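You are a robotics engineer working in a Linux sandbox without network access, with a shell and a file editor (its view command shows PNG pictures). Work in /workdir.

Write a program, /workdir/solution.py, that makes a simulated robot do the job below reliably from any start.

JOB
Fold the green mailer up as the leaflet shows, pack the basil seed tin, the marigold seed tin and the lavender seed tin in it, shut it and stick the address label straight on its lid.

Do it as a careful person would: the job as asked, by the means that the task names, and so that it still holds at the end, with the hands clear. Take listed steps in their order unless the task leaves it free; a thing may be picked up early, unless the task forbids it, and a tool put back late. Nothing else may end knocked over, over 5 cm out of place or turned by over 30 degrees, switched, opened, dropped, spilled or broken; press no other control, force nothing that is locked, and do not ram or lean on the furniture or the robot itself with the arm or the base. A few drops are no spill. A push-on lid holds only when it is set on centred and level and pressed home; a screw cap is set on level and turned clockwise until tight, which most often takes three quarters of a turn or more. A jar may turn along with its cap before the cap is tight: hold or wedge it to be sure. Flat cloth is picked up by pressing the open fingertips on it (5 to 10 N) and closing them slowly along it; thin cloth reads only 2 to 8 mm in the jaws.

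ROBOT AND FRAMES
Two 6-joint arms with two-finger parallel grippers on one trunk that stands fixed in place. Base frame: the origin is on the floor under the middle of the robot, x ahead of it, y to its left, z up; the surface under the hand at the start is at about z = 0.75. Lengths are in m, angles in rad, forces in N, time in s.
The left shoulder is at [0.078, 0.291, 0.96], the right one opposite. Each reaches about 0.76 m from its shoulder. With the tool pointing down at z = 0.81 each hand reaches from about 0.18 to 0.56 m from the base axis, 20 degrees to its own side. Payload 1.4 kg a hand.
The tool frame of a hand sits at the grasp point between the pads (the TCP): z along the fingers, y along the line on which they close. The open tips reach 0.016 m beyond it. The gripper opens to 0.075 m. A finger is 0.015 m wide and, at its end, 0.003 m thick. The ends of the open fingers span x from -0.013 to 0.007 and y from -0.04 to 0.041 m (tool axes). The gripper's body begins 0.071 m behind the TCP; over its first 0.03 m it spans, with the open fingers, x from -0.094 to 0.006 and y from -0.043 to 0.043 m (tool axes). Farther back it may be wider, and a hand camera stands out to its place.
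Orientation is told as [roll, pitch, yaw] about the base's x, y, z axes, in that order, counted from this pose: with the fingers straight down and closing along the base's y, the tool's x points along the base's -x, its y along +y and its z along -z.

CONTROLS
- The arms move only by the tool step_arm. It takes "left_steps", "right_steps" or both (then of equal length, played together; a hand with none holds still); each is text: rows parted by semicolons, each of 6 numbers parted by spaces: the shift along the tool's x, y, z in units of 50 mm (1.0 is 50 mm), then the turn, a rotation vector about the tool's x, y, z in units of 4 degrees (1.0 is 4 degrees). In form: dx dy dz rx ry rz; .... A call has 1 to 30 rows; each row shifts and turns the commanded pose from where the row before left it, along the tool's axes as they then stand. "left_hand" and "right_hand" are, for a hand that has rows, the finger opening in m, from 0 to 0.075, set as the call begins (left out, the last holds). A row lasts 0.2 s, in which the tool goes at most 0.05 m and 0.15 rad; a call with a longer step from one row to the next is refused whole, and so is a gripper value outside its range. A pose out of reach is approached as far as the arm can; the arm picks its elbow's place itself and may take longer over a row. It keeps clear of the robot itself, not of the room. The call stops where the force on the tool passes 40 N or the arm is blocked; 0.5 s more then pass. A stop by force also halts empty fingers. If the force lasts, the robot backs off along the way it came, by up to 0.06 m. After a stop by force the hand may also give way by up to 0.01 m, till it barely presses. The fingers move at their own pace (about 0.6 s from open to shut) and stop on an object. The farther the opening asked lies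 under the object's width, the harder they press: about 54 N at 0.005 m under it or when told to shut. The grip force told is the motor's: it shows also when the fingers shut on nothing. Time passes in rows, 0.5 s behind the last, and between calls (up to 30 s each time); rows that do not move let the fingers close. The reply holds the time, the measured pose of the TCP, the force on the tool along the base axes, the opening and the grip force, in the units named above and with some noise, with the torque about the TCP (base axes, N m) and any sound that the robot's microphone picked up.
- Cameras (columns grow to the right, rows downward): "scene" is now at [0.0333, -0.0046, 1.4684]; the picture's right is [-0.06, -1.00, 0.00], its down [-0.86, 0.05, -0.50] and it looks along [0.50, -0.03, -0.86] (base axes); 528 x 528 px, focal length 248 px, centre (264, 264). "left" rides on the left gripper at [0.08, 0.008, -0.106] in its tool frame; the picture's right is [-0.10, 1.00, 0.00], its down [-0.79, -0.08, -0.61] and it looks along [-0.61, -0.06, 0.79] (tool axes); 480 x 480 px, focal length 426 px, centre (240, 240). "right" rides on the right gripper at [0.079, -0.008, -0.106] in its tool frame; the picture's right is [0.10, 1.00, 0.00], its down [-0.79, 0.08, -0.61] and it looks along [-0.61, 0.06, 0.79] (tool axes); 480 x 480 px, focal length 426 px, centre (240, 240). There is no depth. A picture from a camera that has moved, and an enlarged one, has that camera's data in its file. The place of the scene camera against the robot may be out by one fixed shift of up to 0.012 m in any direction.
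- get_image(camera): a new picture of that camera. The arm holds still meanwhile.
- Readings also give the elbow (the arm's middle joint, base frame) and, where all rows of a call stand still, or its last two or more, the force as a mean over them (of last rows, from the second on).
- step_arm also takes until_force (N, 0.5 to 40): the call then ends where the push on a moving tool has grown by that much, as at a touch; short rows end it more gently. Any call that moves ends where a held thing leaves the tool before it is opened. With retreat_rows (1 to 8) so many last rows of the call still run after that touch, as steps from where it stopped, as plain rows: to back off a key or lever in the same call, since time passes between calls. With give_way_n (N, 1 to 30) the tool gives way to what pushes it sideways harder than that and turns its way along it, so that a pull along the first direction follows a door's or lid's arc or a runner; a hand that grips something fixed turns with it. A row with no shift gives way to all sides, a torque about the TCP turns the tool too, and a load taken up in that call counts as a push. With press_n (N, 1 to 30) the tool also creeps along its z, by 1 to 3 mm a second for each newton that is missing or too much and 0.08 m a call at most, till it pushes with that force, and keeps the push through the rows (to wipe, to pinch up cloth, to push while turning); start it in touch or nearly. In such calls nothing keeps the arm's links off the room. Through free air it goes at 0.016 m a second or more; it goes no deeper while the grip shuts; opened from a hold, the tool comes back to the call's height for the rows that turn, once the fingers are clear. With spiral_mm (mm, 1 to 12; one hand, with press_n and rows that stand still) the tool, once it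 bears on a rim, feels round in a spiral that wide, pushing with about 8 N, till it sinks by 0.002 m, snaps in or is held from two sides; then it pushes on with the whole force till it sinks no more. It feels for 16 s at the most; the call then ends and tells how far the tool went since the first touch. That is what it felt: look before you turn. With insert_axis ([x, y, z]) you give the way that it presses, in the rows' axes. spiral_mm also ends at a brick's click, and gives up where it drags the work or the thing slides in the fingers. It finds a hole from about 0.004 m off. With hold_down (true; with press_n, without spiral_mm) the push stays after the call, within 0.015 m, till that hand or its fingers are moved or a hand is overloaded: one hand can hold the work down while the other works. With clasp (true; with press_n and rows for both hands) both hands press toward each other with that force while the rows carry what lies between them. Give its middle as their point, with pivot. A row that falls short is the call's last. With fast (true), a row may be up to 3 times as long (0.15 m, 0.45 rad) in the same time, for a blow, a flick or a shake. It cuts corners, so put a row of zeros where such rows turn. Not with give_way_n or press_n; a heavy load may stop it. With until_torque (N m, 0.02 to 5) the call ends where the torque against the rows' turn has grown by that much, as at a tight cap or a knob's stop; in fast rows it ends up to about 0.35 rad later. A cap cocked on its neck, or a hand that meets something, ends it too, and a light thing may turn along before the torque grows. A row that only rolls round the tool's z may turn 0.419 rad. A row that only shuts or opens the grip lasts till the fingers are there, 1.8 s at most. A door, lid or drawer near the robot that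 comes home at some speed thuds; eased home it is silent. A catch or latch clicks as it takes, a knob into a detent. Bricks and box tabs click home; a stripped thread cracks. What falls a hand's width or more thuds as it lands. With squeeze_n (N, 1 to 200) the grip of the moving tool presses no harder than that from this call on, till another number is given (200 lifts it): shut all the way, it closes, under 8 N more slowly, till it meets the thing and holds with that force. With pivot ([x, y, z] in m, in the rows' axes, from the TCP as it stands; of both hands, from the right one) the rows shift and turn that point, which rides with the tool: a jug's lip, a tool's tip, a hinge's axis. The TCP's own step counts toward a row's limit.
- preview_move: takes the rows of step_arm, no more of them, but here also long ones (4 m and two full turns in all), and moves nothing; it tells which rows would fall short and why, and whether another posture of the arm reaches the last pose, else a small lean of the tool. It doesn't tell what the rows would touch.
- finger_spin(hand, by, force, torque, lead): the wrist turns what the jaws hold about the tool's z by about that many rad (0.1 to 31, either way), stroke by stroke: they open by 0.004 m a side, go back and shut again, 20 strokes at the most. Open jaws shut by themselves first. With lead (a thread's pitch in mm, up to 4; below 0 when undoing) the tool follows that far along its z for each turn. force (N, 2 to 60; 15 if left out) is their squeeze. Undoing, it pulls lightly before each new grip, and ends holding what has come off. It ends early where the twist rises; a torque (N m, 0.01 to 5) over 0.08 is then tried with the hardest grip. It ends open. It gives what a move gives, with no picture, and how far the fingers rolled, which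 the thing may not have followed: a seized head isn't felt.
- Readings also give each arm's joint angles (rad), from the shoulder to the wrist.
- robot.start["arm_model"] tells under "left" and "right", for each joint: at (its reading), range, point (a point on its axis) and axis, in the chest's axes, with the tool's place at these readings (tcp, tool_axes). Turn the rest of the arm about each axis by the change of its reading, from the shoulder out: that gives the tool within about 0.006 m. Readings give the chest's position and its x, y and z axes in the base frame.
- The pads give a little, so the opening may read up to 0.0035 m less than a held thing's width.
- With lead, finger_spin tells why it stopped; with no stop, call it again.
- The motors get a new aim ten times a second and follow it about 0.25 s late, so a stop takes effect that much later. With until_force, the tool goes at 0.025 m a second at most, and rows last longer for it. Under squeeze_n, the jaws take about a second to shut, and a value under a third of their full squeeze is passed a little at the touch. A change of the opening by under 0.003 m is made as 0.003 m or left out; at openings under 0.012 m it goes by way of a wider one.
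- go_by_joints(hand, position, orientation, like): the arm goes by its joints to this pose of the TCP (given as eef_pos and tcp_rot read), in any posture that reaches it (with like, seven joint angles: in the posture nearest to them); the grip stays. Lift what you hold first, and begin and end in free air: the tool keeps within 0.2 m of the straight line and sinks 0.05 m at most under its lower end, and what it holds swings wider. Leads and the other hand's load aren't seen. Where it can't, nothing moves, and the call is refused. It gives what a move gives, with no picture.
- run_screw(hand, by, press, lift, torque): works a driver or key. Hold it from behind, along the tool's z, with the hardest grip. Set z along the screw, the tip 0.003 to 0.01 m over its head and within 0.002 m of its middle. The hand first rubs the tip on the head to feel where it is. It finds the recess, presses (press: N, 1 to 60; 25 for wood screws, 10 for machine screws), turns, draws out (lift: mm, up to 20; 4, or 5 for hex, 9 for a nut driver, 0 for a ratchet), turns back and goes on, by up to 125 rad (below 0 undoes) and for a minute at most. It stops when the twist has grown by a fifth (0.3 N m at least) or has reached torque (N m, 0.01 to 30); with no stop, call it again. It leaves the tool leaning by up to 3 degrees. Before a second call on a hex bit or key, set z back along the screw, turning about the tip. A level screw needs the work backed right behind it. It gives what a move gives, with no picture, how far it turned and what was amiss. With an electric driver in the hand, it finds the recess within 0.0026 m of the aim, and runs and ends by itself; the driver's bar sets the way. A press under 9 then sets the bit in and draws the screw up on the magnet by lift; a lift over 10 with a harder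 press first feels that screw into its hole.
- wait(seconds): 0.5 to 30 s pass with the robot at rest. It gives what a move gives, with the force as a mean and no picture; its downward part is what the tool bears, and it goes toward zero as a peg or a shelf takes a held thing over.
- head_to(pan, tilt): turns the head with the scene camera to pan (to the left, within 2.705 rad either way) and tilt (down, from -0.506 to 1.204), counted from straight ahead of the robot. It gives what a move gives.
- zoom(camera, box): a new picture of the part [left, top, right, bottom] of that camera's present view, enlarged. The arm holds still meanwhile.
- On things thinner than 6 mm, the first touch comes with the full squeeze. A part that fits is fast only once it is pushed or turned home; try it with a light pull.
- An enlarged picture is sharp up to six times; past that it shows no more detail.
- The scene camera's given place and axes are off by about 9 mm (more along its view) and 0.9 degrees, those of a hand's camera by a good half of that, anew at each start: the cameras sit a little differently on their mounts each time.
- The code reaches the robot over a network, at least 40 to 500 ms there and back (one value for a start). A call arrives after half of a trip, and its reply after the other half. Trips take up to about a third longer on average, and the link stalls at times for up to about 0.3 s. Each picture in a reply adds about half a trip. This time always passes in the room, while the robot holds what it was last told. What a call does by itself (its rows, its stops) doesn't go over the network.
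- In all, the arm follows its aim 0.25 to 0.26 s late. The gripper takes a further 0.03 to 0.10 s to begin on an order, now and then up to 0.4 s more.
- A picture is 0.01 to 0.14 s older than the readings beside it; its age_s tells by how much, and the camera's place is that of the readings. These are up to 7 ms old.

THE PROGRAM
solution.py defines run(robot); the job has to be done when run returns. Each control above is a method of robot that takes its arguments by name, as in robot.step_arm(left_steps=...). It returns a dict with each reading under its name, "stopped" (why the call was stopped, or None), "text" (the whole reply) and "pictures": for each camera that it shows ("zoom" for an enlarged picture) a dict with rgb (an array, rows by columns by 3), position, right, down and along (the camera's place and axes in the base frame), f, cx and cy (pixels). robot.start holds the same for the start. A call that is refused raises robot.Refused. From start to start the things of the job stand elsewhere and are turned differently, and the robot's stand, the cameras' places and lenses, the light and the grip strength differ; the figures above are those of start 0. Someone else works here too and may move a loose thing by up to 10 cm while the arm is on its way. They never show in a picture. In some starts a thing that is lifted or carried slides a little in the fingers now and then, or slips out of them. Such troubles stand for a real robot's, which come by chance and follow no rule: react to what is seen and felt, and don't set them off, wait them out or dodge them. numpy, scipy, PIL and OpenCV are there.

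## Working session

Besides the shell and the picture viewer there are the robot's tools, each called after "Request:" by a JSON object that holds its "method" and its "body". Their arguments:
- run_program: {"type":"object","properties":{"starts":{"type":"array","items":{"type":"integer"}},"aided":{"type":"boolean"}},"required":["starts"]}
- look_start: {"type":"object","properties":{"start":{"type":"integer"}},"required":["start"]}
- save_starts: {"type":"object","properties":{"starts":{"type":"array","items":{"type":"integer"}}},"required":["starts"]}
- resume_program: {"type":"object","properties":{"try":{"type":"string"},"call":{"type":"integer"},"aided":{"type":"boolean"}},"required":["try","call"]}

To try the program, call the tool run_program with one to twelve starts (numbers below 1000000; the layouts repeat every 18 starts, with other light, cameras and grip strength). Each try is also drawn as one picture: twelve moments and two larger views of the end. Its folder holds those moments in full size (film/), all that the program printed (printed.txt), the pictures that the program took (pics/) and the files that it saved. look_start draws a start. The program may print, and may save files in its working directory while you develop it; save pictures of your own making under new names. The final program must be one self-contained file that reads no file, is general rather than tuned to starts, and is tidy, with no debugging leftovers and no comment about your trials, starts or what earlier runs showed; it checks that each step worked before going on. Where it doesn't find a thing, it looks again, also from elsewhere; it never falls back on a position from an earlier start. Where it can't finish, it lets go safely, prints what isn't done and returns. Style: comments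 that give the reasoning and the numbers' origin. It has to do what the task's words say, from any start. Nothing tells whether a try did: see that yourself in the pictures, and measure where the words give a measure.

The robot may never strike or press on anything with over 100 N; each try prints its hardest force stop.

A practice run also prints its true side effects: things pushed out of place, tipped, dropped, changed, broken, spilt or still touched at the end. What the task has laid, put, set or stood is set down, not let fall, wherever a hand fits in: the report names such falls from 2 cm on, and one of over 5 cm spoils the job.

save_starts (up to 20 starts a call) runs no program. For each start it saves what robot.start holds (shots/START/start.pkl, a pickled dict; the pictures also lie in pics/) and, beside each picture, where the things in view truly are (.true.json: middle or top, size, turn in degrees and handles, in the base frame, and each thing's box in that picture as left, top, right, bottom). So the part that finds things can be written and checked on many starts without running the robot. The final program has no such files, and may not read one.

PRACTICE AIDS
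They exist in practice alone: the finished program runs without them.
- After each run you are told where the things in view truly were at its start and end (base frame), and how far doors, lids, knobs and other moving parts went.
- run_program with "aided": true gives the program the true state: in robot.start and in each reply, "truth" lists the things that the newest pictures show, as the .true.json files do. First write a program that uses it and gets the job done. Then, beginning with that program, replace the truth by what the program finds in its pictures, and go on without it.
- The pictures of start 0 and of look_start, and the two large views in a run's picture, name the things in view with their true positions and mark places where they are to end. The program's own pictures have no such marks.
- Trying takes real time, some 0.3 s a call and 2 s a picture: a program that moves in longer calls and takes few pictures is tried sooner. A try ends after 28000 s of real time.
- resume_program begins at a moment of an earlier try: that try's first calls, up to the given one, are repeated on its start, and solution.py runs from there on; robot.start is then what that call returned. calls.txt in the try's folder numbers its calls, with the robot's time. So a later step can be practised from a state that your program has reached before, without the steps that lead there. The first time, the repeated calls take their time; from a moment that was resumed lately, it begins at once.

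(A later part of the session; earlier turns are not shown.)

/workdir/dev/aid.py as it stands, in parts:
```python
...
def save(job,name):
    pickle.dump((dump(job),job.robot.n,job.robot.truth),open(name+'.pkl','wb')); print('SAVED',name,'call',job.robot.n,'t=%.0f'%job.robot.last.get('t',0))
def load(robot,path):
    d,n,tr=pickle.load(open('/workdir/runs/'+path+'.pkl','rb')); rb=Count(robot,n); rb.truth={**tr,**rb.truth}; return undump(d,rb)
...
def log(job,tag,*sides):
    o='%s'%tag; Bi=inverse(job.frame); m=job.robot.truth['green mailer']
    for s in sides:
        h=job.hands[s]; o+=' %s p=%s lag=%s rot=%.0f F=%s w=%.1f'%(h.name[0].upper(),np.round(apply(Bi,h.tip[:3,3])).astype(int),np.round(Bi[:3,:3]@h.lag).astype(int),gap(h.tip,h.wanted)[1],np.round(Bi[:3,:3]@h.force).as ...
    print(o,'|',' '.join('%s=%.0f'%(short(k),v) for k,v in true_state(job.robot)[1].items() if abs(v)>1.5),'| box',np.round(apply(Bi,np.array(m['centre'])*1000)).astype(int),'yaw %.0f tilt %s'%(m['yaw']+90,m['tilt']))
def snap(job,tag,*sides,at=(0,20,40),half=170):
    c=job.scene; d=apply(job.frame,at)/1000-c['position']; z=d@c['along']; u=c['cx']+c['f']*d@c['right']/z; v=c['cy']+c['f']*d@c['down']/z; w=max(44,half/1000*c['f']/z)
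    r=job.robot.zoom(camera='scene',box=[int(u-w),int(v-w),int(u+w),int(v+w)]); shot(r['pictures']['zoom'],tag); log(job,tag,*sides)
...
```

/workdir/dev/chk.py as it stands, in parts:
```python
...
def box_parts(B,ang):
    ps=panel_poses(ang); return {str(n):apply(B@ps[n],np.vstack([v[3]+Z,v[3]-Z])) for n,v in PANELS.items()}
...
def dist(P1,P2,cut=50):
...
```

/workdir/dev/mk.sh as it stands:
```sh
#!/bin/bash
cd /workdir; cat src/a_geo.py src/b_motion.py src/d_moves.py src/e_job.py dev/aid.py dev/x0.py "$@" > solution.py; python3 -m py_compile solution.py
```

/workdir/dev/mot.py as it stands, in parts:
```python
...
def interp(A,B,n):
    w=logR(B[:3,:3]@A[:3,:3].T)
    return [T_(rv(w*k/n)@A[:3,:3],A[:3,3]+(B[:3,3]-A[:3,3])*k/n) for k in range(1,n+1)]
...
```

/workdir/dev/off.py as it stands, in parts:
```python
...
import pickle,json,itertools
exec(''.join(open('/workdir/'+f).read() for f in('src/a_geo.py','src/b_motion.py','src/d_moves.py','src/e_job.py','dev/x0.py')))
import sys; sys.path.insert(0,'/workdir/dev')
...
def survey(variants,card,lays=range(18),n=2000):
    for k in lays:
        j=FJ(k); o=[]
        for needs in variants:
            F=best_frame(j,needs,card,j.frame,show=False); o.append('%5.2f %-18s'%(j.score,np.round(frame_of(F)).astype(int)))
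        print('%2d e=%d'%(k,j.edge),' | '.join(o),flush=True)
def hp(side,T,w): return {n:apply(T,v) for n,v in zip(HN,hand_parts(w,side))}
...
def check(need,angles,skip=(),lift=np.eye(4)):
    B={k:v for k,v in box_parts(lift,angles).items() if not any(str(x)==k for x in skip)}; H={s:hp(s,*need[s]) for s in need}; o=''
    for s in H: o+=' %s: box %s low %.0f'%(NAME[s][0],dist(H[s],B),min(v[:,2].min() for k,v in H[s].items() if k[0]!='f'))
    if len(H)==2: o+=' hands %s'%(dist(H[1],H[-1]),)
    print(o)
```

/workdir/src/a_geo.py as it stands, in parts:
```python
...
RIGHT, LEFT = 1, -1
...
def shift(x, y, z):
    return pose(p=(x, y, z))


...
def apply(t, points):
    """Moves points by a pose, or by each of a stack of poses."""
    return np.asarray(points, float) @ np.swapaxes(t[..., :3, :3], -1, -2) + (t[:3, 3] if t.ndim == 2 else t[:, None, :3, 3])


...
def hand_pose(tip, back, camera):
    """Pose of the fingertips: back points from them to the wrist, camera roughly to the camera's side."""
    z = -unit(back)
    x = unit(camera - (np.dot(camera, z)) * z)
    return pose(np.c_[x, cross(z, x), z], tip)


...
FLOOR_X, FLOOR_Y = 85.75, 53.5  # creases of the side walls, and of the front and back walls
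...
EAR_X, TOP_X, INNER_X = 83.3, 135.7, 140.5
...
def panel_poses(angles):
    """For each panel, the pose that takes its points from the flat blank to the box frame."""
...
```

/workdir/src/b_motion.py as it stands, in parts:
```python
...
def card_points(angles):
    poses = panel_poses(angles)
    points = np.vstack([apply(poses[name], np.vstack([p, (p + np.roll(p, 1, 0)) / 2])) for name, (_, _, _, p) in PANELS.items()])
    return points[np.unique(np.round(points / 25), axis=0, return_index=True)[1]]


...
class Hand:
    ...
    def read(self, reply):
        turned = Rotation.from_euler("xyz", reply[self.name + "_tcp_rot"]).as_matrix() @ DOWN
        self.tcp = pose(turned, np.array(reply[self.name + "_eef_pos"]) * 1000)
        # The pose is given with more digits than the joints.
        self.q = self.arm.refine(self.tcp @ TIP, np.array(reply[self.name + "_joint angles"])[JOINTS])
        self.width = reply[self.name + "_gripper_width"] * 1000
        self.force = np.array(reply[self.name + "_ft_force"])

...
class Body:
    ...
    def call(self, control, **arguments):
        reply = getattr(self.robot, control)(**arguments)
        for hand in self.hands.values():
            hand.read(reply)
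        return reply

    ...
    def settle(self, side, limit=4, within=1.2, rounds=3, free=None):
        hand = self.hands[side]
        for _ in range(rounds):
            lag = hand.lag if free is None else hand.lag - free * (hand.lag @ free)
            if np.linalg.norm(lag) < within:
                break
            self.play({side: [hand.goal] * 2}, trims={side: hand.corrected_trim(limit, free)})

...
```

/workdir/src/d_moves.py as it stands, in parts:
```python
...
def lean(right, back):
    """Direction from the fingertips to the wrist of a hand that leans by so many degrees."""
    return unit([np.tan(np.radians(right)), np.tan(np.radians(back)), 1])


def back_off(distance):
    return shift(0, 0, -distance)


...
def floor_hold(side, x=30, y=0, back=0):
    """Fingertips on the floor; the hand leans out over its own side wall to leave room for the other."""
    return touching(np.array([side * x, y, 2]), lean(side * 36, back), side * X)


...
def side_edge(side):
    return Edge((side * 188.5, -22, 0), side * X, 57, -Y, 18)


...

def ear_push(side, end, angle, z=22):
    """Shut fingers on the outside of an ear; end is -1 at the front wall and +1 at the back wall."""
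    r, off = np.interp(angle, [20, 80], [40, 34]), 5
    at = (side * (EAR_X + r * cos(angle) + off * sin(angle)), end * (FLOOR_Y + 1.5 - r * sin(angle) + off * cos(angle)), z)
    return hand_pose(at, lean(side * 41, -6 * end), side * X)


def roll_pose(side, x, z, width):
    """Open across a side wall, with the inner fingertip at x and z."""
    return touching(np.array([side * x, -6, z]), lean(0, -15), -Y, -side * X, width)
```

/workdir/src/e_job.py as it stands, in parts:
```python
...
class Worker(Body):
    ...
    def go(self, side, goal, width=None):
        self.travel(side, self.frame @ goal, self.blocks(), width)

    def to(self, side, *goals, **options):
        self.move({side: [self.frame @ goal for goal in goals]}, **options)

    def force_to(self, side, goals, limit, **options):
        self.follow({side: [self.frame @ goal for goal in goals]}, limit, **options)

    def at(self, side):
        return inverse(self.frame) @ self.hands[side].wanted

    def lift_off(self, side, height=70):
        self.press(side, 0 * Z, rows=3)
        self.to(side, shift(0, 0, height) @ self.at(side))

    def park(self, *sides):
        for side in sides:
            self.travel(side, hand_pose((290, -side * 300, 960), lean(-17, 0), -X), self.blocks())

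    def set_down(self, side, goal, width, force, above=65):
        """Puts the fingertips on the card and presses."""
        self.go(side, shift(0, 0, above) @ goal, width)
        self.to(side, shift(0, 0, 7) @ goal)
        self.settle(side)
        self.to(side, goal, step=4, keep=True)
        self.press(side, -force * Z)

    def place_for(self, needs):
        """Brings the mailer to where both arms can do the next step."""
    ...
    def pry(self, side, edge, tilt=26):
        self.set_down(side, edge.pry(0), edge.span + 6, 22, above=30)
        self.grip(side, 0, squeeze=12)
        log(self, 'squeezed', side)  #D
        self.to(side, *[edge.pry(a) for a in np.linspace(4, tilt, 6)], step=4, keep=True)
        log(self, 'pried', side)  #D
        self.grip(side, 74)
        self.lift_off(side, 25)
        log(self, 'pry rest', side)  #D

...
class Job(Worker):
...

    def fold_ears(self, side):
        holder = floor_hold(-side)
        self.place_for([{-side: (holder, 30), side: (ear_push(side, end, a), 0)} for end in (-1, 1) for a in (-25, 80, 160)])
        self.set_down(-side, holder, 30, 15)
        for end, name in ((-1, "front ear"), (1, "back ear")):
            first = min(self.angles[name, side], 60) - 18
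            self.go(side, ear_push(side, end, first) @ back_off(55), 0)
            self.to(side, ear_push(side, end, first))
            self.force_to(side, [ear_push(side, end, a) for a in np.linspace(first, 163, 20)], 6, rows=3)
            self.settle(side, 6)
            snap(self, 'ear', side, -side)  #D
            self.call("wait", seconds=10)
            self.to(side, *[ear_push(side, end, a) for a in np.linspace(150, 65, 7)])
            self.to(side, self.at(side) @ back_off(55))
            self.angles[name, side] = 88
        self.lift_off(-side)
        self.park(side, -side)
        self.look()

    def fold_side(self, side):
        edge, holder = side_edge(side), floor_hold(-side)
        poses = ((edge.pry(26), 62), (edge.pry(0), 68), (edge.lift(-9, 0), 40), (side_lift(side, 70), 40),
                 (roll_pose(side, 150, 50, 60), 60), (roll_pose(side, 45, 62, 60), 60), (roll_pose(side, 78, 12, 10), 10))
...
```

```bash
cd /workdir; python3 - <<'E'
s=open('src/d_moves.py').read()
a=s.index("def ear_push"); b=s.index("def roll_pose")
s=s[:a]+'''def ear_push(side, name, angle, wall):
    """Shut fingers on the outside of an ear of the "front" or "back" wall. A push high up would tip the
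    wall inward and jam the ear on the card below it: the tips push low, and rise as they go."""
    end = -1 if name == "front" else 1
    out, up = np.interp(angle, [20, 80], [41, 34]), np.interp(angle, [0, 90], [9, 22])
    away = np.interp(angle, [10, 150], [18 if name == "front" else 10, -7])
    ear = panel_poses({name: wall, (name + " ear", side): angle})[name + " ear", side]
    return hand_pose(apply(ear, (side * (EAR_X + out), end * (FLOOR_Y + up), -4)), lean(side * 42, end * away), side * X)


'''+s[b:]
s=s.replace("side * X, 57, -Y, 18)","side * X, 46, -Y, 14)")
open('src/d_moves.py','w').write(s)
s=open('src/e_job.py').read()
a=s.index("    def fold_ears"); b=s.index("        self.lift_off(-side)\n        self.park(side, -side)")
s=s[:a]+'''    def fold_ears(self, side):
        holder = floor_hold(-side)
        self.place_for([{-side: (holder, 30), side: (ear_push(side, name, a, 85), 0)} for name in ("front", "back") for a in (-35, 80, 160)])
        self.set_down(-side, holder, 30, 15)
        for name in ("front", "back"):
            def sweep(first, last):
                return [ear_push(side, name, a, self.angles[name]) for a in np.linspace(first, last, 2 + int(abs(last - first) / 10))]

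            poses = sweep(min(self.angles[name + " ear", side], 60) - 22, 163)
            self.go(side, poses[0] @ back_off(65), 0)
            self.to(side, poses[0])
            self.settle(side)
            snap(self, 'behind', side, at=(side * 90, 0, 30), half=120)  #D
            for k in range(1, len(poses), 6):  #D
                self.force_to(side, poses[k:k + 6], 6, rows=3); log(self, 'sweep', side)  #D
            self.settle(side, 6)
            snap(self, 'ear', side, -side)  #D
            self.call("wait", seconds=10)
            self.to(side, *sweep(150, 65))
            self.to(side, self.at(side) @ back_off(55))
            self.angles[name + " ear", side] = 88
'''+s[b:]
s=s.replace("        log(self, 'pried', side)  #D\n","        log(self, 'pried', side)  #D\n        self.call(\"wait\", seconds=3)\n")
open('src/e_job.py','w').write(s)
E
cat > /tmp/t3.py <<'E'
exec(open('/workdir/dev/off.py').read())
for nm,w in(('front',87),('back',82)):
  for a in(-35,-10,20,60,100,130,163):
    A={'front':87,'back':82,'lid':-41,(nm+' ear',1):max(a,-12)}
    print(nm,a,end=' '); check({1:(ear_push(1,nm,a,w),0),-1:(floor_hold(-1),30)},A,skip=['floor',(nm+' ear',1)])
def en(s): return [{-s:(floor_hold(-s),30),s:(ear_push(s,n,a,85),0)} for n in('front','back') for a in(-35,80,160)]
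survey([en(1),en(-1)],card_points({'front':88,'back':82,'lid':-41}))
E
python3 /tmp/t3.py
```

```text
front -35  r: box (24.8, 'f-0', "('outer', 1)") low 30 l: box (16.7, 'rail', 'front') low 42 hands (50, None, None)
front -10  r: box (10.0, 'f-0', "('outer', 1)") low 31 l: box (16.7, 'rail', 'front') low 42 hands (50, None, None)
front 20  r: box (6.9, 'f+0', "('outer', 1)") low 35 l: box (16.7, 'rail', 'front') low 42 hands (50, None, None)
front 60  r: box (13.6, 'f-0', "('outer', 1)") low 41 l: box (16.7, 'rail', 'front') low 42 hands (50, None, None)
front 100  r: box (18.7, 'f+0', "('outer', 1)") low 45 l: box (16.7, 'rail', 'front') low 42 hands (48.2, 'f+2', 'f-2')
front 130  r: box (22.1, 'f+1', 'front') low 44 l: box (16.7, 'rail', 'front') low 42 hands (33.5, 'f-2', 'f-2')
front 163  r: box (6.8, 'f+1', 'front') low 42 l: box (16.7, 'rail', 'front') low 42 hands (20.7, 'f-2', 'rail')
back -35  r: box (0.0, 'f-1', "('wing', 1)") low 24 l: box (16.7, 'rail', 'front') low 42 hands (50, None, None)
back -10  r: box (0.0, 'f-2', "('wing', 1)") low 26 l: box (16.7, 'rail', 'front') low 42 hands (50, None, None)
back 20  r: box (7.7, 'f-0', "('outer', 1)") low 32 l: box (16.7, 'rail', 'front') low 42 hands (50, None, None)
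back 60  r: box (15.9, 'f-0', "('outer', 1)") low 42 l: box (16.7, 'rail', 'front') low 42 hands (50, None, None)
back 100  r: box (21.5, 'f-0', "('outer', 1)") low 48 l: box (16.7, 'rail', 'front') low 42 hands (49.8, 'f+2', 'f+2')
back 130  r: box (22.9, 'rail', "('wing', 1)") low 47 l: box (16.7, 'rail', 'front') low 42 hands (34.5, 'f+2', 'f+2')
back 163  r: box (9.3, 'f-1', 'back') low 45 l: box (16.7, 'rail', 'front') low 42 hands (21.2, 'f+2', 'rail')
 0 e=260  1.00 [366 -17  14]      |  1.00 [ 348 -109  -14]  
 1 e=259  1.00 [369 -12  16]      |  1.00 [ 377 -103   -4]  
 2 e=259  1.00 [365 -17  14]      |  1.00 [321 -92 -18]     
 3 e=309  1.00 [393 -59  10]      |  1.00 [ 403 -167   -2]  
 4 e=209  0.25 [ 369 -156    0]   |  0.58 [ 337 -257   -6]  
 5 e=259  1.00 [321  -1  24]      |  0.93 [ 355 -252   -2]  
 6 e=309  1.00 [389  41  10]      |  1.00 [385 -82   6]     
 7 e=309  1.00 [375 -12  12]      |  1.00 [ 391 -119   -8]  
 8 e=359  1.00 [393  36  12]      |  1.00 [461  -1  26]     
 9 e=158  0.38 [314 -81  14]      |  0.50 [ 308 -194  -18]  
10 e=259  1.00 [377  41  12]      |  1.00 [311 -76 -26]     
11 e=209  1.00 [351  53  16]      |  1.00 [383 -33   4]     
12 e=309  1.00 [371 -60  12]      |  1.00 [ 345 -194  -10]  
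13 e=209  0.80 [ 425 -145    0]   |  0.96 [ 353 -241   -4]  
14 e=209  0.66 [ 369 -108    6]   |  0.80 [ 333 -219  -10]  
15 e=209  0.66 [ 369 -108    6]   |  0.80 [ 333 -219  -10]  
16 e=298  1.00 [414 -97   4]      |  1.00 [ 400 -204    4]  
17 e=359  1.00 [403 -97   4]      |  1.00 [ 387 -241    2]  
```

```bash
cd /workdir; sed -i 's/lean(side \* 42, end \* away), side \* X)/lean(side * 27, end * away), -side * X)/' src/d_moves.py; python3 /tmp/t3.py
```

```text
front -35  r: box (25.5, 'f+0', "('outer', 1)") low 22 l: box (16.7, 'rail', 'front') low 42 hands (50, None, None)
front -10  r: box (11.1, 'f+0', "('outer', 1)") low 23 l: box (16.7, 'rail', 'front') low 42 hands (50, None, None)
front 20  r: box (8.4, 'f-0', "('outer', 1)") low 28 l: box (16.7, 'rail', 'front') low 42 hands (50, None, None)
front 60  r: box (14.9, 'f-0', "('outer', 1)") low 40 l: box (16.7, 'rail', 'front') low 42 hands (50, None, None)
front 100  r: box (20.2, 'f-0', "('outer', 1)") low 50 l: box (16.7, 'rail', 'front') low 42 hands (50, None, None)
front 130  r: box (22.2, 'f-1', 'front') low 48 l: box (16.7, 'rail', 'front') low 42 hands (48.4, 'cam', 'body')
front 163  r: box (7.7, 'f-1', 'front') low 45 l: box (16.7, 'rail', 'front') low 42 hands (36.6, 'cam', 'body')
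back -35  r: box (23.1, 'f+2', "('wing', 1)") low 25 l: box (16.7, 'rail', 'front') low 42 hands (50, None, None)
back -10  r: box (11.2, 'f-0', "('outer', 1)") low 27 l: box (16.7, 'rail', 'front') low 42 hands (50, None, None)
back 20  r: box (9.3, 'f+0', "('outer', 1)") low 34 l: box (16.7, 'rail', 'front') low 42 hands (50, None, None)
back 60  r: box (17.6, 'f-0', "('outer', 1)") low 46 l: box (16.7, 'rail', 'front') low 42 hands (50, None, None)
back 100  r: box (23.0, 'f-0', "('outer', 1)") low 53 l: box (16.7, 'rail', 'front') low 42 hands (50, None, None)
back 130  r: box (25.0, 'f+0', 'back') low 50 l: box (16.7, 'rail', 'front') low 42 hands (48.8, 'cam', 'body')
back 163  r: box (10.2, 'f+1', 'back') low 46 l: box (16.7, 'rail', 'front') low 42 hands (35.9, 'cam', 'body')
 0 e=260  1.00 [404 -44   4]      |  1.00 [326 -71 -24]     
 1 e=259  1.00 [395 -33  12]      |  1.00 [325 -71 -24]     
 2 e=259  1.00 [407 -18   8]      |  1.00 [325 -71 -24]     
 3 e=309  1.00 [453 -71   0]      |  0.82 [349 -76 -20]     
 4 e=209  1.00 [ 349 -204   10]   |  0.01 [ 271 -167  -24]  
 5 e=259  1.00 [ 421 -177   -4]   |  0.43 [ 293 -150  -26]  
 6 e=309  1.00 [397  -1  10]      |  1.00 [395 -12 -12]     
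 7 e=309  1.00 [425 -44   4]      |  1.00 [349 -55 -20]     
 8 e=359  1.00 [405  -1  10]      |  1.00 [397  -7 -12]     
 9 e=158  0.78 [290 -92  24]      |  0.21 [ 284 -150  -24]  
10 e=259  1.00 [375  36  16]      |  1.00 [315 -22 -26]     
11 e=209  1.00 [359  46  18]      |  1.00 [339  14 -12]     
12 e=309  1.00 [ 445 -124   -8]   |  0.44 [ 345 -108  -20]  
13 e=209  1.00 [ 371 -151    8]   |  0.08 [ 283 -141  -22]  
14 e=209  1.00 [ 363 -130   10]   |  0.27 [ 285 -166  -26]  
15 e=209  1.00 [ 335 -124   16]   |  0.27 [ 285 -166  -26]  
16 e=298  1.00 [ 444 -103    0]   |  0.74 [334 -98 -22]     
17 e=359  1.00 [ 433 -135   -2]   |  1.00 [379 174   0]     
```

```bash
cd /workdir; sed -i 's/lean(side \* 27, end \* away), -side \* X)/lean(side * OUT, end * away), -side * X)/' src/d_moves.py; cat > /tmp/t3.py <<'E'
exec(open('/workdir/dev/off.py').read())
def en(s): return [{-s:(floor_hold(-s),30),s:(ear_push(s,n,a,85),0)} for n in('front','back') for a in(-35,80,160)]
V=[]
for OUT in(12,19):
  for nm,w,a in(('back',82,-35),('back',82,-10),('back',82,163),('front',87,163)):
    A={'front':87,'back':82,'lid':-41,(nm+' ear',1):max(a,-12)}
    print(OUT,nm,a,end=' '); check({1:(ear_push(1,nm,a,w),0),-1:(floor_hold(-1),30)},A,skip=['floor',(nm+' ear',1)])
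  V+=[en(1),en(-1)]
survey(V,card_points({'front':88,'back':82,'lid':-41}))
E
python3 /tmp/t3.py
```

```text
12 back -35  r: box (4.4, 'f+2', "('wing', 1)") low 54 l: box (16.7, 'rail', 'front') low 42 hands (50, None, None)
12 back -10  r: box (12.0, 'f-0', "('outer', 1)") low 56 l: box (16.7, 'rail', 'front') low 42 hands (50, None, None)
12 back 163  r: box (11.1, 'f+0', 'back') low 76 l: box (16.7, 'rail', 'front') low 42 hands (6.0, 'cam', 'body')
12 front 163  r: box (9.9, 'f-1', 'front') low 75 l: box (16.7, 'rail', 'front') low 42 hands (7.7, 'cam', 'body')
19 back -35  r: box (13.2, 'f+2', "('wing', 1)") low 41 l: box (16.7, 'rail', 'front') low 42 hands (50, None, None)
19 back -10  r: box (11.6, 'f-0', "('outer', 1)") low 43 l: box (16.7, 'rail', 'front') low 42 hands (50, None, None)
19 back 163  r: box (11.0, 'f+0', 'back') low 62 l: box (16.7, 'rail', 'front') low 42 hands (17.9, 'cam', 'body')
19 front 163  r: box (8.9, 'f-1', 'front') low 61 l: box (16.7, 'rail', 'front') low 42 hands (19.2, 'cam', 'body')
 0 e=260  0.53 [460 -55  -2]      |  0.87 [350 -17 -18]      |  0.99 [424 -39   6]      |  1.00 [320 -34 -22]     
 1 e=259  0.34 [431 -54   2]      |  0.87 [347  -2 -16]      |  0.99 [423 -39   6]      |  1.00 [319 -18 -20]     
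 2 e=259  0.38 [431 -38   2]      |  0.87 [353 -17 -18]      |  0.99 [423 -39   6]      |  1.00 [311 -43 -26]     
 3 e=309  0.57 [467 -91  -6]      |  0.81 [349 -44 -20]      |  1.00 [445 -82   0]      |  0.84 [349 -60 -20]     
 4 e=209  0.44 [ 425 -182  -12]   |  0.12 [ 281 -151  -26]   |  0.96 [ 421 -178   -4]   |  0.07 [ 281 -157  -24]  
 5 e=259  0.48 [ 431 -173  -12]   |  0.42 [ 295 -119  -26]   |  1.00 [ 429 -177   -6]   |  0.53 [ 299 -124  -26]  
 6 e=309  0.43 [435  -6   4]      |  0.90 [397  25 -10]      |  0.93 [407 -11  10]      |  1.00 [369   3 -14]     
 7 e=309  0.53 [463 -54  -2]      |  0.87 [355 -22 -18]      |  0.98 [421 -44   6]      |  1.00 [349 -38 -20]     
 8 e=359  0.43 [433  -6   4]      |  0.89 [405  20 -10]      |  0.93 [405 -11  10]      |  1.00 [393   9 -12]     
 9 e=158  0.26 [388 -71   0]      |  0.36 [ 290 -119  -26]   |  0.59 [294 -98  28]      |  0.30 [ 286 -145  -26]  
10 e=259  0.42 [427  14   6]      |  0.89 [375  36 -10]      |  0.93 [403 -11  10]      |  1.00 [327 -12 -26]     
11 e=209  0.41 [423  -6   4]      |  0.88 [359  41 -10]      |  0.88 [383   4  12]      |  1.00 [339  25 -14]     
12 e=309  0.62 [ 473 -129  -10]   |  0.59 [335 -81 -22]      |  1.00 [ 433 -134   -6]   |  0.55 [345 -92 -20]     
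13 e=209  0.41 [ 419 -161  -10]   |  0.33 [ 291 -129  -26]   |  0.98 [ 421 -166   -4]   |  0.23 [ 281 -130  -24]  
14 e=209  0.48 [ 425 -139  -10]   |  0.41 [295 -98 -24]      |  1.00 [ 417 -124   -2]   |  0.34 [ 289 -145  -26]  
15 e=209  0.48 [ 425 -139  -10]   |  0.41 [295 -98 -24]      |  1.00 [ 417 -124   -2]   |  0.34 [ 289 -145  -26]  
16 e=298  0.53 [ 470 -130   -8]   |  0.78 [328 -65 -24]      |  1.00 [ 442 -103    0]   |  0.82 [328 -76 -24]     
17 e=359  0.61 [ 475 -130  -10]   |  0.89 [379 169   2]      |  1.00 [ 443 -140   -2]   |  1.00 [379 174   0]     
```

```bash
cd /workdir; sed -i 's/lean(side \* OUT, end \* away), -side \* X)/lean(side * OUT, end * away), side * X)/; s/18 if name == "front" else 10/18 if name == "front" else AW/' src/d_moves.py; cat > /tmp/t3.py <<'E'
exec(open('/workdir/dev/off.py').read())
for OUT in(42,46,50):
 for AW in(-4,2,8):
  for lid in(-41,-30):
    print(OUT,AW,lid,end=' ')
    A={'front':87,'back':82,'lid':lid,('back ear',1):-14}; B={k:v for k,v in box_parts(np.eye(4),A).items() if 'wing' in k or 'ear' in k}
    W={k:v for k,v in B.items() if 'wing' in k}; E={k:v for k,v in B.items() if 'ear' in k}
    T0=shift(0,12,0)@ear_push(1,'back',-14,82)
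    print('ear',dist(hp(1,T0,0),E)[0],dist(hp(1,T0@back_off(20),0),E)[0],'wing',[dist(hp(1,T,0),W)[0] for T in(T0,T0@back_off(30),ear_push(1,'back',-14,82),ear_push(1,'back',15,82),ear_push(1,'back',50,82))],'low',min(v[:,2].min() for k,v in hp(1,T0,0).items() if k[0]!='f').round())
E
python3 /tmp/t3.py
```

```text
42 -4 -41 ear 3.0 6.2 wing [1.7, 21.4, 10.0, 26.7, 36.4] low 28.0
42 -4 -30 ear 3.0 6.2 wing [0.0, 19.5, 3.0, 20.8, 32.0] low 28.0
42 2 -41 ear 5.6 8.8 wing [0.0, 19.5, 4.7, 22.2, 33.9] low 28.0
42 2 -30 ear 5.6 8.8 wing [0.0, 11.9, 0.0, 11.4, 25.8] low 28.0
42 8 -41 ear 8.1 11.3 wing [0.0, 16.1, 0.0, 13.9, 28.4] low 26.0
42 8 -30 ear 8.1 11.3 wing [0.0, 7.4, 0.0, 0.7, 19.3] low 26.0
46 -4 -41 ear 3.1 6.5 wing [5.7, 26.1, 13.4, 29.4, 37.7] low 18.0
46 -4 -30 ear 3.1 6.5 wing [0.0, 24.9, 7.4, 24.4, 34.2] low 18.0
46 2 -41 ear 5.6 9.0 wing [1.7, 24.7, 7.5, 25.0, 35.4] low 17.0
46 2 -30 ear 5.6 9.0 wing [0.0, 17.6, 0.7, 15.2, 28.2] low 17.0
46 8 -41 ear 8.1 11.4 wing [0.0, 21.3, 1.8, 17.9, 30.8] low 15.0
46 8 -30 ear 8.1 11.4 wing [0.0, 14.4, 0.0, 4.7, 21.6] low 15.0
50 -4 -41 ear 3.0 7.3 wing [10.4, 30.9, 17.0, 32.1, 39.0] low 7.0
50 -4 -30 ear 3.0 7.3 wing [3.8, 30.4, 10.5, 28.5, 36.6] low 7.0
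50 2 -41 ear 5.7 9.5 wing [6.4, 29.8, 11.2, 28.0, 36.8] low 6.0
50 2 -30 ear 5.7 9.5 wing [0.0, 24.1, 4.8, 19.4, 30.9] low 6.0
50 8 -41 ear 8.3 11.8 wing [0.3, 27.2, 6.1, 22.0, 33.4] low 5.0
50 8 -30 ear 8.3 11.8 wing [0.0, 21.7, 0.0, 9.6, 24.6] low 5.0
```

```bash
cd /workdir; python3 - <<'E'
s=open('src/d_moves.py').read()
a=s.index("def ear_push"); b=s.index("def roll_pose")
s=s[:a]+'''def ear_push(side, name, angle, wall):
    """Shut fingers on the outside of an ear of the "front" or "back" wall. A push high up would tip the
    wall inward and jam the ear on the card below it: the tips push low, and rise as they go."""
    out, up = np.interp(angle, [20, 80], [41, 34]), np.interp(angle, [0, 90], [9, 22])
    ear = panel_poses({name: wall, (name + " ear", side): angle})[name + " ear", side]
    if name == "front":
        at = apply(ear, (side * (EAR_X + out), -FLOOR_Y - up, -4))
        return hand_pose(at, lean(side * 42, np.interp(angle, [10, 150], [-18, 7])), side * X)
    at = apply(ear, (side * (EAR_X + out), FLOOR_Y + up, -6))  # held sideways, the hand clears the lid's wing
    return hand_pose(at, lean(side * OUT, np.interp(angle, [10, 150], [AW, -33])), -Y)


'''+s[b:]
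open('src/d_moves.py','w').write(s)
E
cat > /tmp/t3.py <<'E'
exec(open('/workdir/dev/off.py').read())
def en(s,ns): return [{-s:(floor_hold(-s),30),s:(ear_push(s,n,a,85),0)} for n in ns for a in(-35,80,160)]
OUT,AW=27,6
for a in(-35,-14,20,60,100,130,163):
    A={'front':87,'back':82,'lid':-35,('back ear',1):max(a,-14),('front ear',1):88}
    print(a,end=' '); check({1:(ear_push(1,'back',a,82),0),-1:(floor_hold(-1),30)},A,skip=['floor',('outer',1),('top',1)]+[('back ear',1)]*(a>-20))
survey([en(1,['back','front']),en(-1,['back','front']),en(-1,['back']),en(-1,['front'])],card_points({'front':88,'back':82,'lid':-41}))
E
python3 /tmp/t3.py
```

```text
-35  r: box (0.0, 'rail', "('wing', 1)") low 47 l: box (16.7, 'rail', 'front') low 42 hands (50, None, None)
-14  r: box (0.0, 'rail', "('wing', 1)") low 48 l: box (16.7, 'rail', 'front') low 42 hands (50, None, None)
20  r: box (0.0, 'rail', "('wing', 1)") low 59 l: box (16.7, 'rail', 'front') low 42 hands (50, None, None)
60  r: box (2.8, 'f+2', "('wing', 1)") low 70 l: box (16.7, 'rail', 'front') low 42 hands (50, None, None)
100  r: box (15.8, 'f-2', "('wing', 1)") low 72 l: box (16.7, 'rail', 'front') low 42 hands (50, None, None)
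130  r: box (17.3, 'f-1', "('front ear', 1)") low 67 l: box (16.7, 'rail', 'front') low 42 hands (45.4, 'rail', 'f-2')
163  r: box (8.7, 'f-0', 'back') low 61 l: box (16.7, 'rail', 'front') low 42 hands (33.1, 'rail', 'f-2')
 0 e=260  1.00 [458 -44 -18]      |  1.00 [340 -92 -12]      |  1.00 [386 -70  -4]      |  1.00 [ 396 -135  -18]  
 1 e=259  1.00 [379 -17  10]      |  1.00 [445 -61  28]      |  1.00 [395 -60  28]      |  1.00 [443 -33  28]     
 2 e=259  1.00 [465 -13 -22]      |  1.00 [331 -92 -14]      |  1.00 [375 -12 -10]      |  1.00 [ 391 -124  -36]  
 3 e=309  1.00 [449 -71  -6]      |  1.00 [407 -66   0]      |  1.00 [407 -66   0]      |  1.00 [459 -66  12]     
 4 e=209  0.75 [ 415 -172   -6]   |  0.67 [ 377 -236    8]   |  1.00 [ 331 -225    0]   |  1.00 [ 311 -295  -22]  
 5 e=259  1.00 [ 433 -177   -8]   |  0.98 [ 389 -209    8]   |  1.00 [ 403 -177    8]   |  1.00 [ 317 -273  -28]  
 6 e=309  1.00 [407 -34   4]      |  1.00 [445 -28  10]      |  1.00 [445 -28  10]      |  1.00 [445 -28  10]     
 7 e=309  1.00 [473 -28 -26]      |  1.00 [427 -92   6]      |  1.00 [459 -81  12]      |  1.00 [ 411 -146  -30]  
 8 e=359  1.00 [429  -2  -2]      |  1.00 [471 -12  18]      |  1.00 [469 -12  18]      |  1.00 [469  -1  16]     
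 9 e=158  0.38 [314 -81  14]      |  0.27 [ 374 -161   12]   |  1.00 [ 352 -124   18]   |  1.00 [ 328 -193  -36]  
10 e=259  1.00 [465  41 -24]      |  1.00 [325 -45 -16]      |  1.00 [341  41 -20]      |  1.00 [381 -81 -26]     
11 e=209  0.96 [351  42  14]      |  0.89 [395 -38  10]      |  1.00 [359  36  18]      |  1.00 [415  -7  14]     
12 e=309  1.00 [ 451 -139  -12]   |  1.00 [ 421 -139    8]   |  1.00 [ 421 -139    8]   |  1.00 [ 365 -225  -28]  
13 e=209  0.79 [ 411 -162   -4]   |  0.90 [ 385 -214    8]   |  1.00 [ 345 -146   -6]   |  1.00 [ 329 -268  -26]  
14 e=209  0.75 [ 381 -113    4]   |  1.00 [ 399 -183   10]   |  1.00 [ 355 -135   10]   |  1.00 [ 399 -183   10]  
15 e=209  0.75 [ 381 -113    4]   |  1.00 [ 399 -183   10]   |  1.00 [ 327 -124   -6]   |  1.00 [ 337 -231  -12]  
16 e=298  1.00 [ 424 -103    0]   |  1.00 [ 424 -108    6]   |  1.00 [ 424 -108    6]   |  1.00 [ 442 -103    8]  
17 e=359  1.00 [ 453 -140  -12]   |  1.00 [ 391 -140    2]   |  1.00 [ 391 -140    2]   |  1.00 [ 475 -140    8]  
```

```bash
cd /workdir; sed -i 's/lean(side \* OUT, np.interp(angle, \[10, 150\], \[AW, -33\]))/lean(side * np.interp(angle, [40, 120], [OUT, 28]), np.interp(angle, [10, 150], [AW, -33]))/' src/d_moves.py; cat > /tmp/t3.py <<'E'
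exec(open('/workdir/dev/off.py').read())
def en(s,ns): return [{-s:(floor_hold(-s),30),s:(ear_push(s,n,a,85),0)} for n in ns for a in(-35,80,160)]
V=[]
for OUT,AW in((38,4),(43,4)):
  for a in(-35,-14,20,60,100):
    A={'front':87,'back':82,'lid':-35,('back ear',1):max(a,-14),('front ear',1):88}
    print(OUT,a,end=' '); check({1:(ear_push(1,'back',a,82),0)},A,skip=['floor',('outer',1),('top',1)]+[('back ear',1)]*(a>-20))
  V+=[en(1,['back']),en(-1,['back'])]
survey(V,card_points({'front':88,'back':82,'lid':-41}),lays=(0,3,4,5,8,9,11,13,14,17))
E
python3 /tmp/t3.py
```

```text
38 -35  r: box (5.4, 'rail', "('wing', 1)") low 35
38 -14  r: box (13.2, 'rail', "('wing', 1)") low 37
38 20  r: box (16.4, 'rail', "('wing', 1)") low 46
38 60  r: box (10.5, 'rail', "('wing', 1)") low 59
38 100  r: box (16.1, 'f+2', "('wing', 1)") low 67
43 -35  r: box (8.5, 'f+1', "('back ear', 1)") low 29
43 -14  r: box (20.1, 'f-0', "('inner', 1)") low 30
43 20  r: box (17.3, 'f-0', "('inner', 1)") low 39
43 60  r: box (12.9, 'rail', "('wing', 1)") low 53
43 100  r: box (15.8, 'f+2', "('wing', 1)") low 66
 0 e=260  1.00 [396 -33 -18]      |  1.00 [388 -66  -8]      |  1.00 [396 -44  -6]      |  1.00 [392 -71  -6]     
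 3 e=309  1.00 [451 -71  -4]      |  1.00 [425 -82   0]      |  1.00 [451 -71  -4]      |  1.00 [419 -87  -2]     
 4 e=209  1.00 [ 361 -177  -20]   |  1.00 [ 335 -226   -6]   |  1.00 [ 361 -172  -20]   |  1.00 [ 333 -226   -8]  
 5 e=259  1.00 [ 383 -157  -30]   |  1.00 [ 399 -172    0]   |  1.00 [ 393 -156  -28]   |  1.00 [ 403 -178    0]  
 8 e=359  1.00 [467  -1  -6]      |  1.00 [469 -28  16]      |  1.00 [439  -1   0]      |  1.00 [471 -33  16]     
 9 e=158  1.00 [ 310 -103   10]   |  1.00 [ 356 -140   18]   |  1.00 [ 314 -103    8]   |  1.00 [ 354 -145   16]  
11 e=209  1.00 [343  47  16]      |  1.00 [357  20  18]      |  1.00 [339  47  16]      |  1.00 [357   9  18]     
13 e=209  1.00 [ 377 -151  -28]   |  1.00 [ 315 -151  -16]   |  1.00 [ 379 -151  -28]   |  1.00 [ 327 -156  -12]  
14 e=209  1.00 [ 351 -134   10]   |  1.00 [ 351 -156   10]   |  1.00 [ 353 -134   10]   |  1.00 [ 355 -161   10]  
17 e=359  1.00 [ 419 -135  -24]   |  1.00 [ 405 -151    0]   |  1.00 [ 419 -135  -24]   |  1.00 [ 403 -157   -2]  
```

```bash
cd /workdir; sed -i 's/\[OUT, 28\]/[42, 28]/; s/\[AW, -33\]/[4, -33]/' src/d_moves.py; python3 - <<'E'
s=open('src/e_job.py').read()
a=s.index("    def fold_ears"); b=s.index("        self.lift_off(-side)\n        self.park(side, -side)")
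s=s[:a]+'''    def fold_ear(self, side, wall):
        def sweep(first, last):
            return [ear_push(side, wall, a, self.angles[wall]) for a in np.linspace(first, last, 2 + int(abs(last - first) / 10))]

        holder, poses = floor_hold(-side), sweep(min(self.angles[wall + " ear", side], 60) - 21, 163)
        self.place_for([{-side: (holder, 30), side: (tip, 0)} for tip in (poses[0] @ back_off(65), *poses[::6], poses[-1])])
        self.set_down(-side, holder, 30, 12)
        self.go(side, poses[0] @ back_off(65), 0)
        self.to(side, poses[0])
        self.settle(side)
        log(self, 'behind', side)  #D
        for k in range(1, len(poses), 6):  #D
            self.force_to(side, poses[k:k + 6], 6, rows=3); log(self, 'sweep', side)  #D
        self.settle(side, 6)
        log(self, 'ear', side)  #D
        self.call("wait", seconds=10)
        self.to(side, *sweep(150, 65))
        self.to(side, self.at(side) @ back_off(55))
        self.angles[wall + " ear", side] = 88
'''+s[b:]
open('src/e_job.py','w').write(s)
E
cat > dev/y1.py <<'E'
def run(robot):
    j=load(robot,'043_start3/s2')
    for s,w in((RIGHT,'front'),(RIGHT,'back'),(LEFT,'back'),(LEFT,'front')): j.fold_ear(s,w)
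    save(j,'s3')
    j.fold_side(RIGHT)
E
dev/mk.sh dev/y1.py
```

```text
(no output)
```

Request:
{"method": "resume_program", "body": {"try": "043_start3", "call": 149, "aided": true}}

```text
start 3: the program crashed; ended at 487 s after 114 calls; force stops 1, the hardest at 40 N; side effects: sp mailer is still touched; picture: runs/044_start3/film.png
truly, at the start (base frame, m): green mailer middle [0.461, -0.066, 0.751], turned -93.0 degrees; basil seed tin middle [0.474, 0.274, 0.782], turned -87.0 degrees; green mailer inside top [0.465, -0.066, 0.752], turned -93.0 degrees; marigold seed tin middle [0.478, 0.198, 0.782], turned -87.0 degrees; lavender seed tin middle [0.55, 0.278, 0.782], turned -87.0 degrees; address label middle [0.524, -0.42, 0.825], turned -90.0 degrees; label feeder middle [0.56, -0.42, 0.787], turned -90.0 degrees; green mailer right inner wall middle [0.453, -0.231, 0.751], turned to 0.0 degrees (shut 90.0, open 0.0); green mailer right front ear middle [0.379, -0.168, 0.751], turned to -0.0 degrees (shut 90.0, open 0.0); green mailer right wall top middle [0.454, -0.204, 0.751], turned to 0.0 degrees (shut 90.0, open 0.0); seed tin tray middle [0.514, 0.238, 0.765], turned -87.0 degrees; green mailer right outer wall middle [0.455, -0.177, 0.751], turned to -0.0 degrees (shut 90.0, open 0.0); tomato seed tin middle [0.554, 0.202, 0.782], turned -87.0 degrees; green mailer right back ear middle [0.532, -0.176, 0.751], turned to 0.0 degrees (shut 90.0, open 0.0)
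truly, at the end (base frame, m): green mailer middle [0.395, -0.09, 0.751], turned -96.0 degrees; basil seed tin middle [0.474, 0.274, 0.782], turned -87.0 degrees; green mailer inside top [0.399, -0.09, 0.752], turned -96.0 degrees; marigold seed tin middle [0.478, 0.198, 0.782], turned -87.0 degrees; lavender seed tin middle [0.55, 0.278, 0.782], turned -87.0 degrees; green mailer left front ear middle [0.344, 0.022, 0.773], turned to -11.1 degrees (shut 90.0, open 0.0); green mailer right front ear middle [0.351, -0.168, 0.779], turned to 91.5 degrees (shut 90.0, open 0.0); green mailer right back ear middle [0.431, -0.175, 0.782], turned to 96.4 degrees (shut 90.0, open 0.0); green mailer front wall middle [0.337, -0.084, 0.775], turned to 77.5 degrees (shut 90.0, open 0.0); green mailer back wall middle [0.46, -0.097, 0.773], turned to 62.1 degrees (shut 90.0, open 0.0); green mailer right outer wall middle [0.384, -0.2, 0.751], turned to 0.2 degrees (shut 90.0, open 0.0); green mailer left wall top middle [0.41, 0.048, 0.752], turned to -0.0 degrees (shut 90.0, open 0.0); green mailer left inner wall middle [0.413, 0.074, 0.752], turned to -0.0 degrees (shut 90.0, open 0.0); green mailer left outer wall middle [0.407, 0.02, 0.751], turned to 0.7 degrees (shut 90.0, open 0.0); green mailer right wall top middle [0.381, -0.227, 0.751], turned to 0.1 degrees (shut 90.0, open 0.0); green mailer left back ear middle [0.448, -0.015, 0.782], turned to 97.9 degrees (shut 90.0, open 0.0)
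truly, parts that move: green mailer right inner wall turns from 90 (shut) to 0 (open) degrees: 0 at the start, 0 to 0 on the way, 0 at the end; green mailer right front ear turns from 90 (shut) to 0 (open) degrees: -0 at the start, -11.1 to 153.6 on the way, 91.5 at the end; green mailer right wall top turns from 90 (shut) to 0 (open) degrees: 0 at the start, 0 to 0.1 on the way, 0.1 at the end; green mailer right outer wall turns from 90 (shut) to 0 (open) degrees: -0 at the start, -0 to 0.6 on the way, 0.2 at the end; green mailer right back ear turns from 90 (shut) to 0 (open) degrees: 0 at the start, -14.5 to 164.3 on the way, 96.4 at the end; green mailer right lid wing turns from 90 (shut) to 0 (open) degrees: 0.9 at the start, 0.8 to 0.9 on the way, 0.8 at the end; green mailer tuck flap turns from 90 (shut) to 0 (open) degrees: 0 at the start, -2 to 33.1 on the way, 4.7 at the end; green mailer lid turns from 90 (shut) to 0 (open) degrees: 0.5 at the start, -81.6 to 28.3 on the way, -42.1 at the end
ack=74 lid=-41 tuck=5 | box [0 0 1] yaw -6 tilt 0
sweep L p=[-127   39   10] lag=[4 8 6] rot=2 F=[ 0  3 -1] w=0.0 | Rfe=92 Rbe=96 Lfe=-11 Lbe=22 front=78 back=74 lid=-41 tuck=5 | box [ 0 -1  1] yaw -6 tilt 0
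sweep L p=[-92  31  31] lag=[-2 -4 -1] rot=1 F=[ 1  2 -1] w=0.0 | Rfe=92 Rbe=96 Lfe=-11 Lbe=83 front=78 back=53 lid=-41 tuck=5 | box [ 0 -1  1] yaw -6 tilt 0
sweep L p=[-63  33  27] lag=[3 1 2] rot=0 F=[2 1 0] w=0.0 | Rfe=92 Rbe=96 Lfe=-11 Lbe=137 front=78 back=61 lid=-41 tuck=5 | box [ 0 -1  1] yaw -6 tilt 0
sweep L p=[-55  43  29] lag=[ 2  0 -2] rot=1 F=[-2 -2  2] w=0.0 | Rfe=92 Rbe=96 Lfe=-11 Lbe=159 front=78 back=61 lid=-41 tuck=5 | box [ 0 -1  1] yaw -6 tilt 0
ear L p=[-53  45  28] lag=[ 0 -2 -2] rot=0 F=[0 0 1] w=0.0 | Rfe=92 Rbe=96 Lfe=-11 Lbe=163 front=78 back=61 lid=-42 tuck=5 | box [ 0 -1  1] yaw -6 tilt 0
look | Rfe=92 Rbe=96 Lfe=-11 Lbe=98 front=78 back=62 lid=-42 tuck=5 | box [ 0 -1  1] yaw -6 tilt 0
place [395. -90.  -6.] 0.76 [385 -92  -6] 1.00
   SAYS 263 stops so far: 1, the hardest at 40 N
   SAYS 263 stopped in row 7 (left hand): the force on the tool passed its limit at 40 N (the readings are from after the stop); the commanded pose is now the measured one
Traceback (most recent call last):
  File "solution.py", line 1053, in run
    for s,w in((RIGHT,'front'),(RIGHT,'back'),(LEFT,'back'),(LEFT,'front')): j.fold_ear(s,w)
                                                                             ~~~~~~~~~~^^^^^
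  File "solution.py", line 937, in fold_ear
    self.to(side, poses[0])
    ~~~~~~~^^^^^^^^^^^^^^^^
  File "solution.py", line 770, in to
    self.move({side: [self.frame @ goal for goal in goals]}, **options)
    ~~~~~~~~~^^^^^^^^^^^^^^^^^^^^^^^^^^^^^^^^^^^^^^^^^^^^^^^^^^^^^^^^^^
  File "solution.py", line 594, in move
    return self.play(goals, widths, pushes, {side: self.hands[side].trim * keep for side in paths})
           ~~~~~~~~~^^^^^^^^^^^^^^^^^^^^^^^^^^^^^^^^^^^^^^^^^^^^^^^^^^^^^^^^^^^^^^^^^^^^^^^^^^^^^^^
  File "solution.py", line 577, in play
    raise Trouble(f"a move was stopped: {reply['stopped']}")
<run_path>.Trouble: a move was stopped: stopped in row 7 (left hand): the force on the tool passed its limit at 40 N (the readings are from after the stop); the commanded pose is now the measured one
```

```bash
cd /workdir; cut -c1-200 runs/044_start3/printed.txt | head -28
```

```text
place [456.   0. -79.] -2.66 [467 -66 -14] 1.00
pinched R p=[-34 -55  25] lag=[-1  1  1] rot=0 F=[ 0 -1  2] w=1.4 | Rfe=-11 Rbe=-14 Lfe=-11 Lbe=-14 front=87 back=83 lid=-40 tuck=5 | box [0 0 1] yaw -79 tilt 0
slid R p=[-35 -57  25] lag=[0 2 5] rot=0 F=[ 1 -2  0] w=1.4 | Rfe=-11 Rbe=-14 Lfe=-11 Lbe=-14 front=86 back=83 lid=-40 tuck=5 | box [-1 -1  2] yaw -14 tilt 1
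look | Rfe=-11 Rbe=-14 Lfe=-11 Lbe=-14 front=87 back=82 lid=-40 tuck=5 | box [-1 -1  1] yaw -13 tilt 0
place [466. -65. -13.] 0.96 [465 -66 -14] 1.00
behind R p=[115 -78  10] lag=[ 0 -2 -1] rot=0 F=[-1  0 -2] w=0.0 | Rfe=-11 Rbe=-14 Lfe=-11 Lbe=-14 front=87 back=82 lid=-40 tuck=5 | box [0 0 1] yaw -13 tilt 0
sweep R p=[122 -42  14] lag=[-1  1  0] rot=0 F=[ 1 -2  0] w=0.0 | Rfe=30 Rbe=-14 Lfe=-11 Lbe=-14 front=88 back=82 lid=-40 tuck=5 | box [0 0 1] yaw -13 tilt 0
sweep R p=[ 92 -19  24] lag=[-1 -2  0] rot=1 F=[ 2 -2  0] w=0.0 | Rfe=89 Rbe=-14 Lfe=-11 Lbe=-14 front=88 back=82 lid=-40 tuck=5 | box [0 0 1] yaw -13 tilt 0
sweep R p=[ 58 -31  25] lag=[ 1  0 -1] rot=0 F=[ 1 -2  0] w=0.0 | Rfe=138 Rbe=-14 Lfe=-11 Lbe=-14 front=80 back=82 lid=-40 tuck=5 | box [0 0 1] yaw -13 tilt 0
sweep R p=[ 52 -40  24] lag=[0 1 0] rot=0 F=[0 3 0] w=0.0 | Rfe=153 Rbe=-14 Lfe=-11 Lbe=-14 front=78 back=82 lid=-40 tuck=5 | box [0 0 1] yaw -13 tilt 0
ear R p=[ 52 -40  24] lag=[0 1 0] rot=0 F=[0 3 0] w=0.0 | Rfe=153 Rbe=-14 Lfe=-11 Lbe=-14 front=78 back=82 lid=-40 tuck=5 | box [0 0 1] yaw -13 tilt 0
look | Rfe=92 Rbe=-14 Lfe=-11 Lbe=-14 front=78 back=82 lid=-40 tuck=5 | box [0 0 1] yaw -13 tilt 0
place [466. -65. -13.] 0.71 [411 -71  -6] 1.00
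behind R p=[113  83   6] lag=[0 1 0] rot=0 F=[1 0 1] w=0.0 | Rfe=92 Rbe=-14 Lfe=-11 Lbe=-14 front=78 back=82 lid=-40 tuck=5 | box [1 0 1] yaw -13 tilt 0
sweep R p=[125  44  13] lag=[-2  1  1] rot=0 F=[0 4 0] w=0.0 | Rfe=92 Rbe=24 Lfe=-11 Lbe=-14 front=78 back=82 lid=-40 tuck=5 | box [1 0 1] yaw -13 tilt 0
sweep R p=[94 20 26] lag=[1 3 0] rot=1 F=[ 0  2 -1] w=0.0 | Rfe=92 Rbe=83 Lfe=-11 Lbe=-14 front=78 back=80 lid=-40 tuck=5 | box [1 0 1] yaw -13 tilt 0
sweep R p=[63 29 25] lag=[-2  1  2] rot=1 F=[-1  1  0] w=0.0 | Rfe=92 Rbe=138 Lfe=-11 Lbe=-14 front=78 back=74 lid=-40 tuck=5 | box [1 0 1] yaw -13 tilt 0
sweep R p=[53 39 27] lag=[ 0  1 -2] rot=0 F=[ 1 -2  0] w=0.0 | Rfe=92 Rbe=158 Lfe=-11 Lbe=-14 front=78 back=74 lid=-40 tuck=5 | box [1 0 1] yaw -13 tilt 0
ear R p=[52 42 26] lag=[ 1 -2 -1] rot=1 F=[ 0 -1  0] w=0.0 | Rfe=92 Rbe=163 Lfe=-11 Lbe=-14 front=78 back=74 lid=-41 tuck=5 | box [1 0 1] yaw -13 tilt 0
look | Rfe=92 Rbe=96 Lfe=-11 Lbe=-14 front=78 back=74 lid=-41 tuck=5 | box [1 0 1] yaw -13 tilt 0
place [466. -66. -13.] -3.39 [393 -87  -6] 1.00
pinched R p=[-37 -57  27] lag=[ 2 -1 -2] rot=0 F=[2 0 0] w=1.4 | Rfe=92 Rbe=96 Lfe=-11 Lbe=-14 front=78 back=74 lid=-41 tuck=5 | box [-1  2  1] yaw -13 tilt 0
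slid R p=[-34 -59  29] lag=[-1  0  0] rot=0 F=[-2  1  0] w=1.4 | Rfe=92 Rbe=96 Lfe=-11 Lbe=-13 front=77 back=74 lid=-41 tuck=5 | box [3 1 2] yaw -7 tilt 1
look | Rfe=92 Rbe=96 Lfe=-11 Lbe=-13 front=78 back=74 lid=-41 tuck=5 | box [3 3 1] yaw -6 tilt 0
place [396. -90.  -6.] 0.88 [393 -92  -6] 1.00
behind L p=[-112   86    4] lag=[-1 -2 -3] rot=1 F=[1 5 1] w=0.0 | Rfe=92 Rbe=96 Lfe=-11 Lbe=-13 front=78 back=74 lid=-41 tuck=5 | box [0 0 1] yaw -6 tilt 0
sweep L p=[-127   39   10] lag=[4 8 6] rot=2 F=[ 0  3 -1] w=0.0 | Rfe=92 Rbe=96 Lfe=-11 Lbe=22 front=78 back=74 lid=-41 tuck=5 | box [ 0 -1  1] yaw -6 tilt 0
sweep L p=[-92  31  31] lag=[-2 -4 -1] rot=1 F=[ 1  2 -1] w=0.0 | Rfe=92 Rbe=96 Lfe=-11 Lbe=83 front=78 back=53 lid=-41 tuck=5 | box [ 0 -1  1] yaw -6 tilt 0
```

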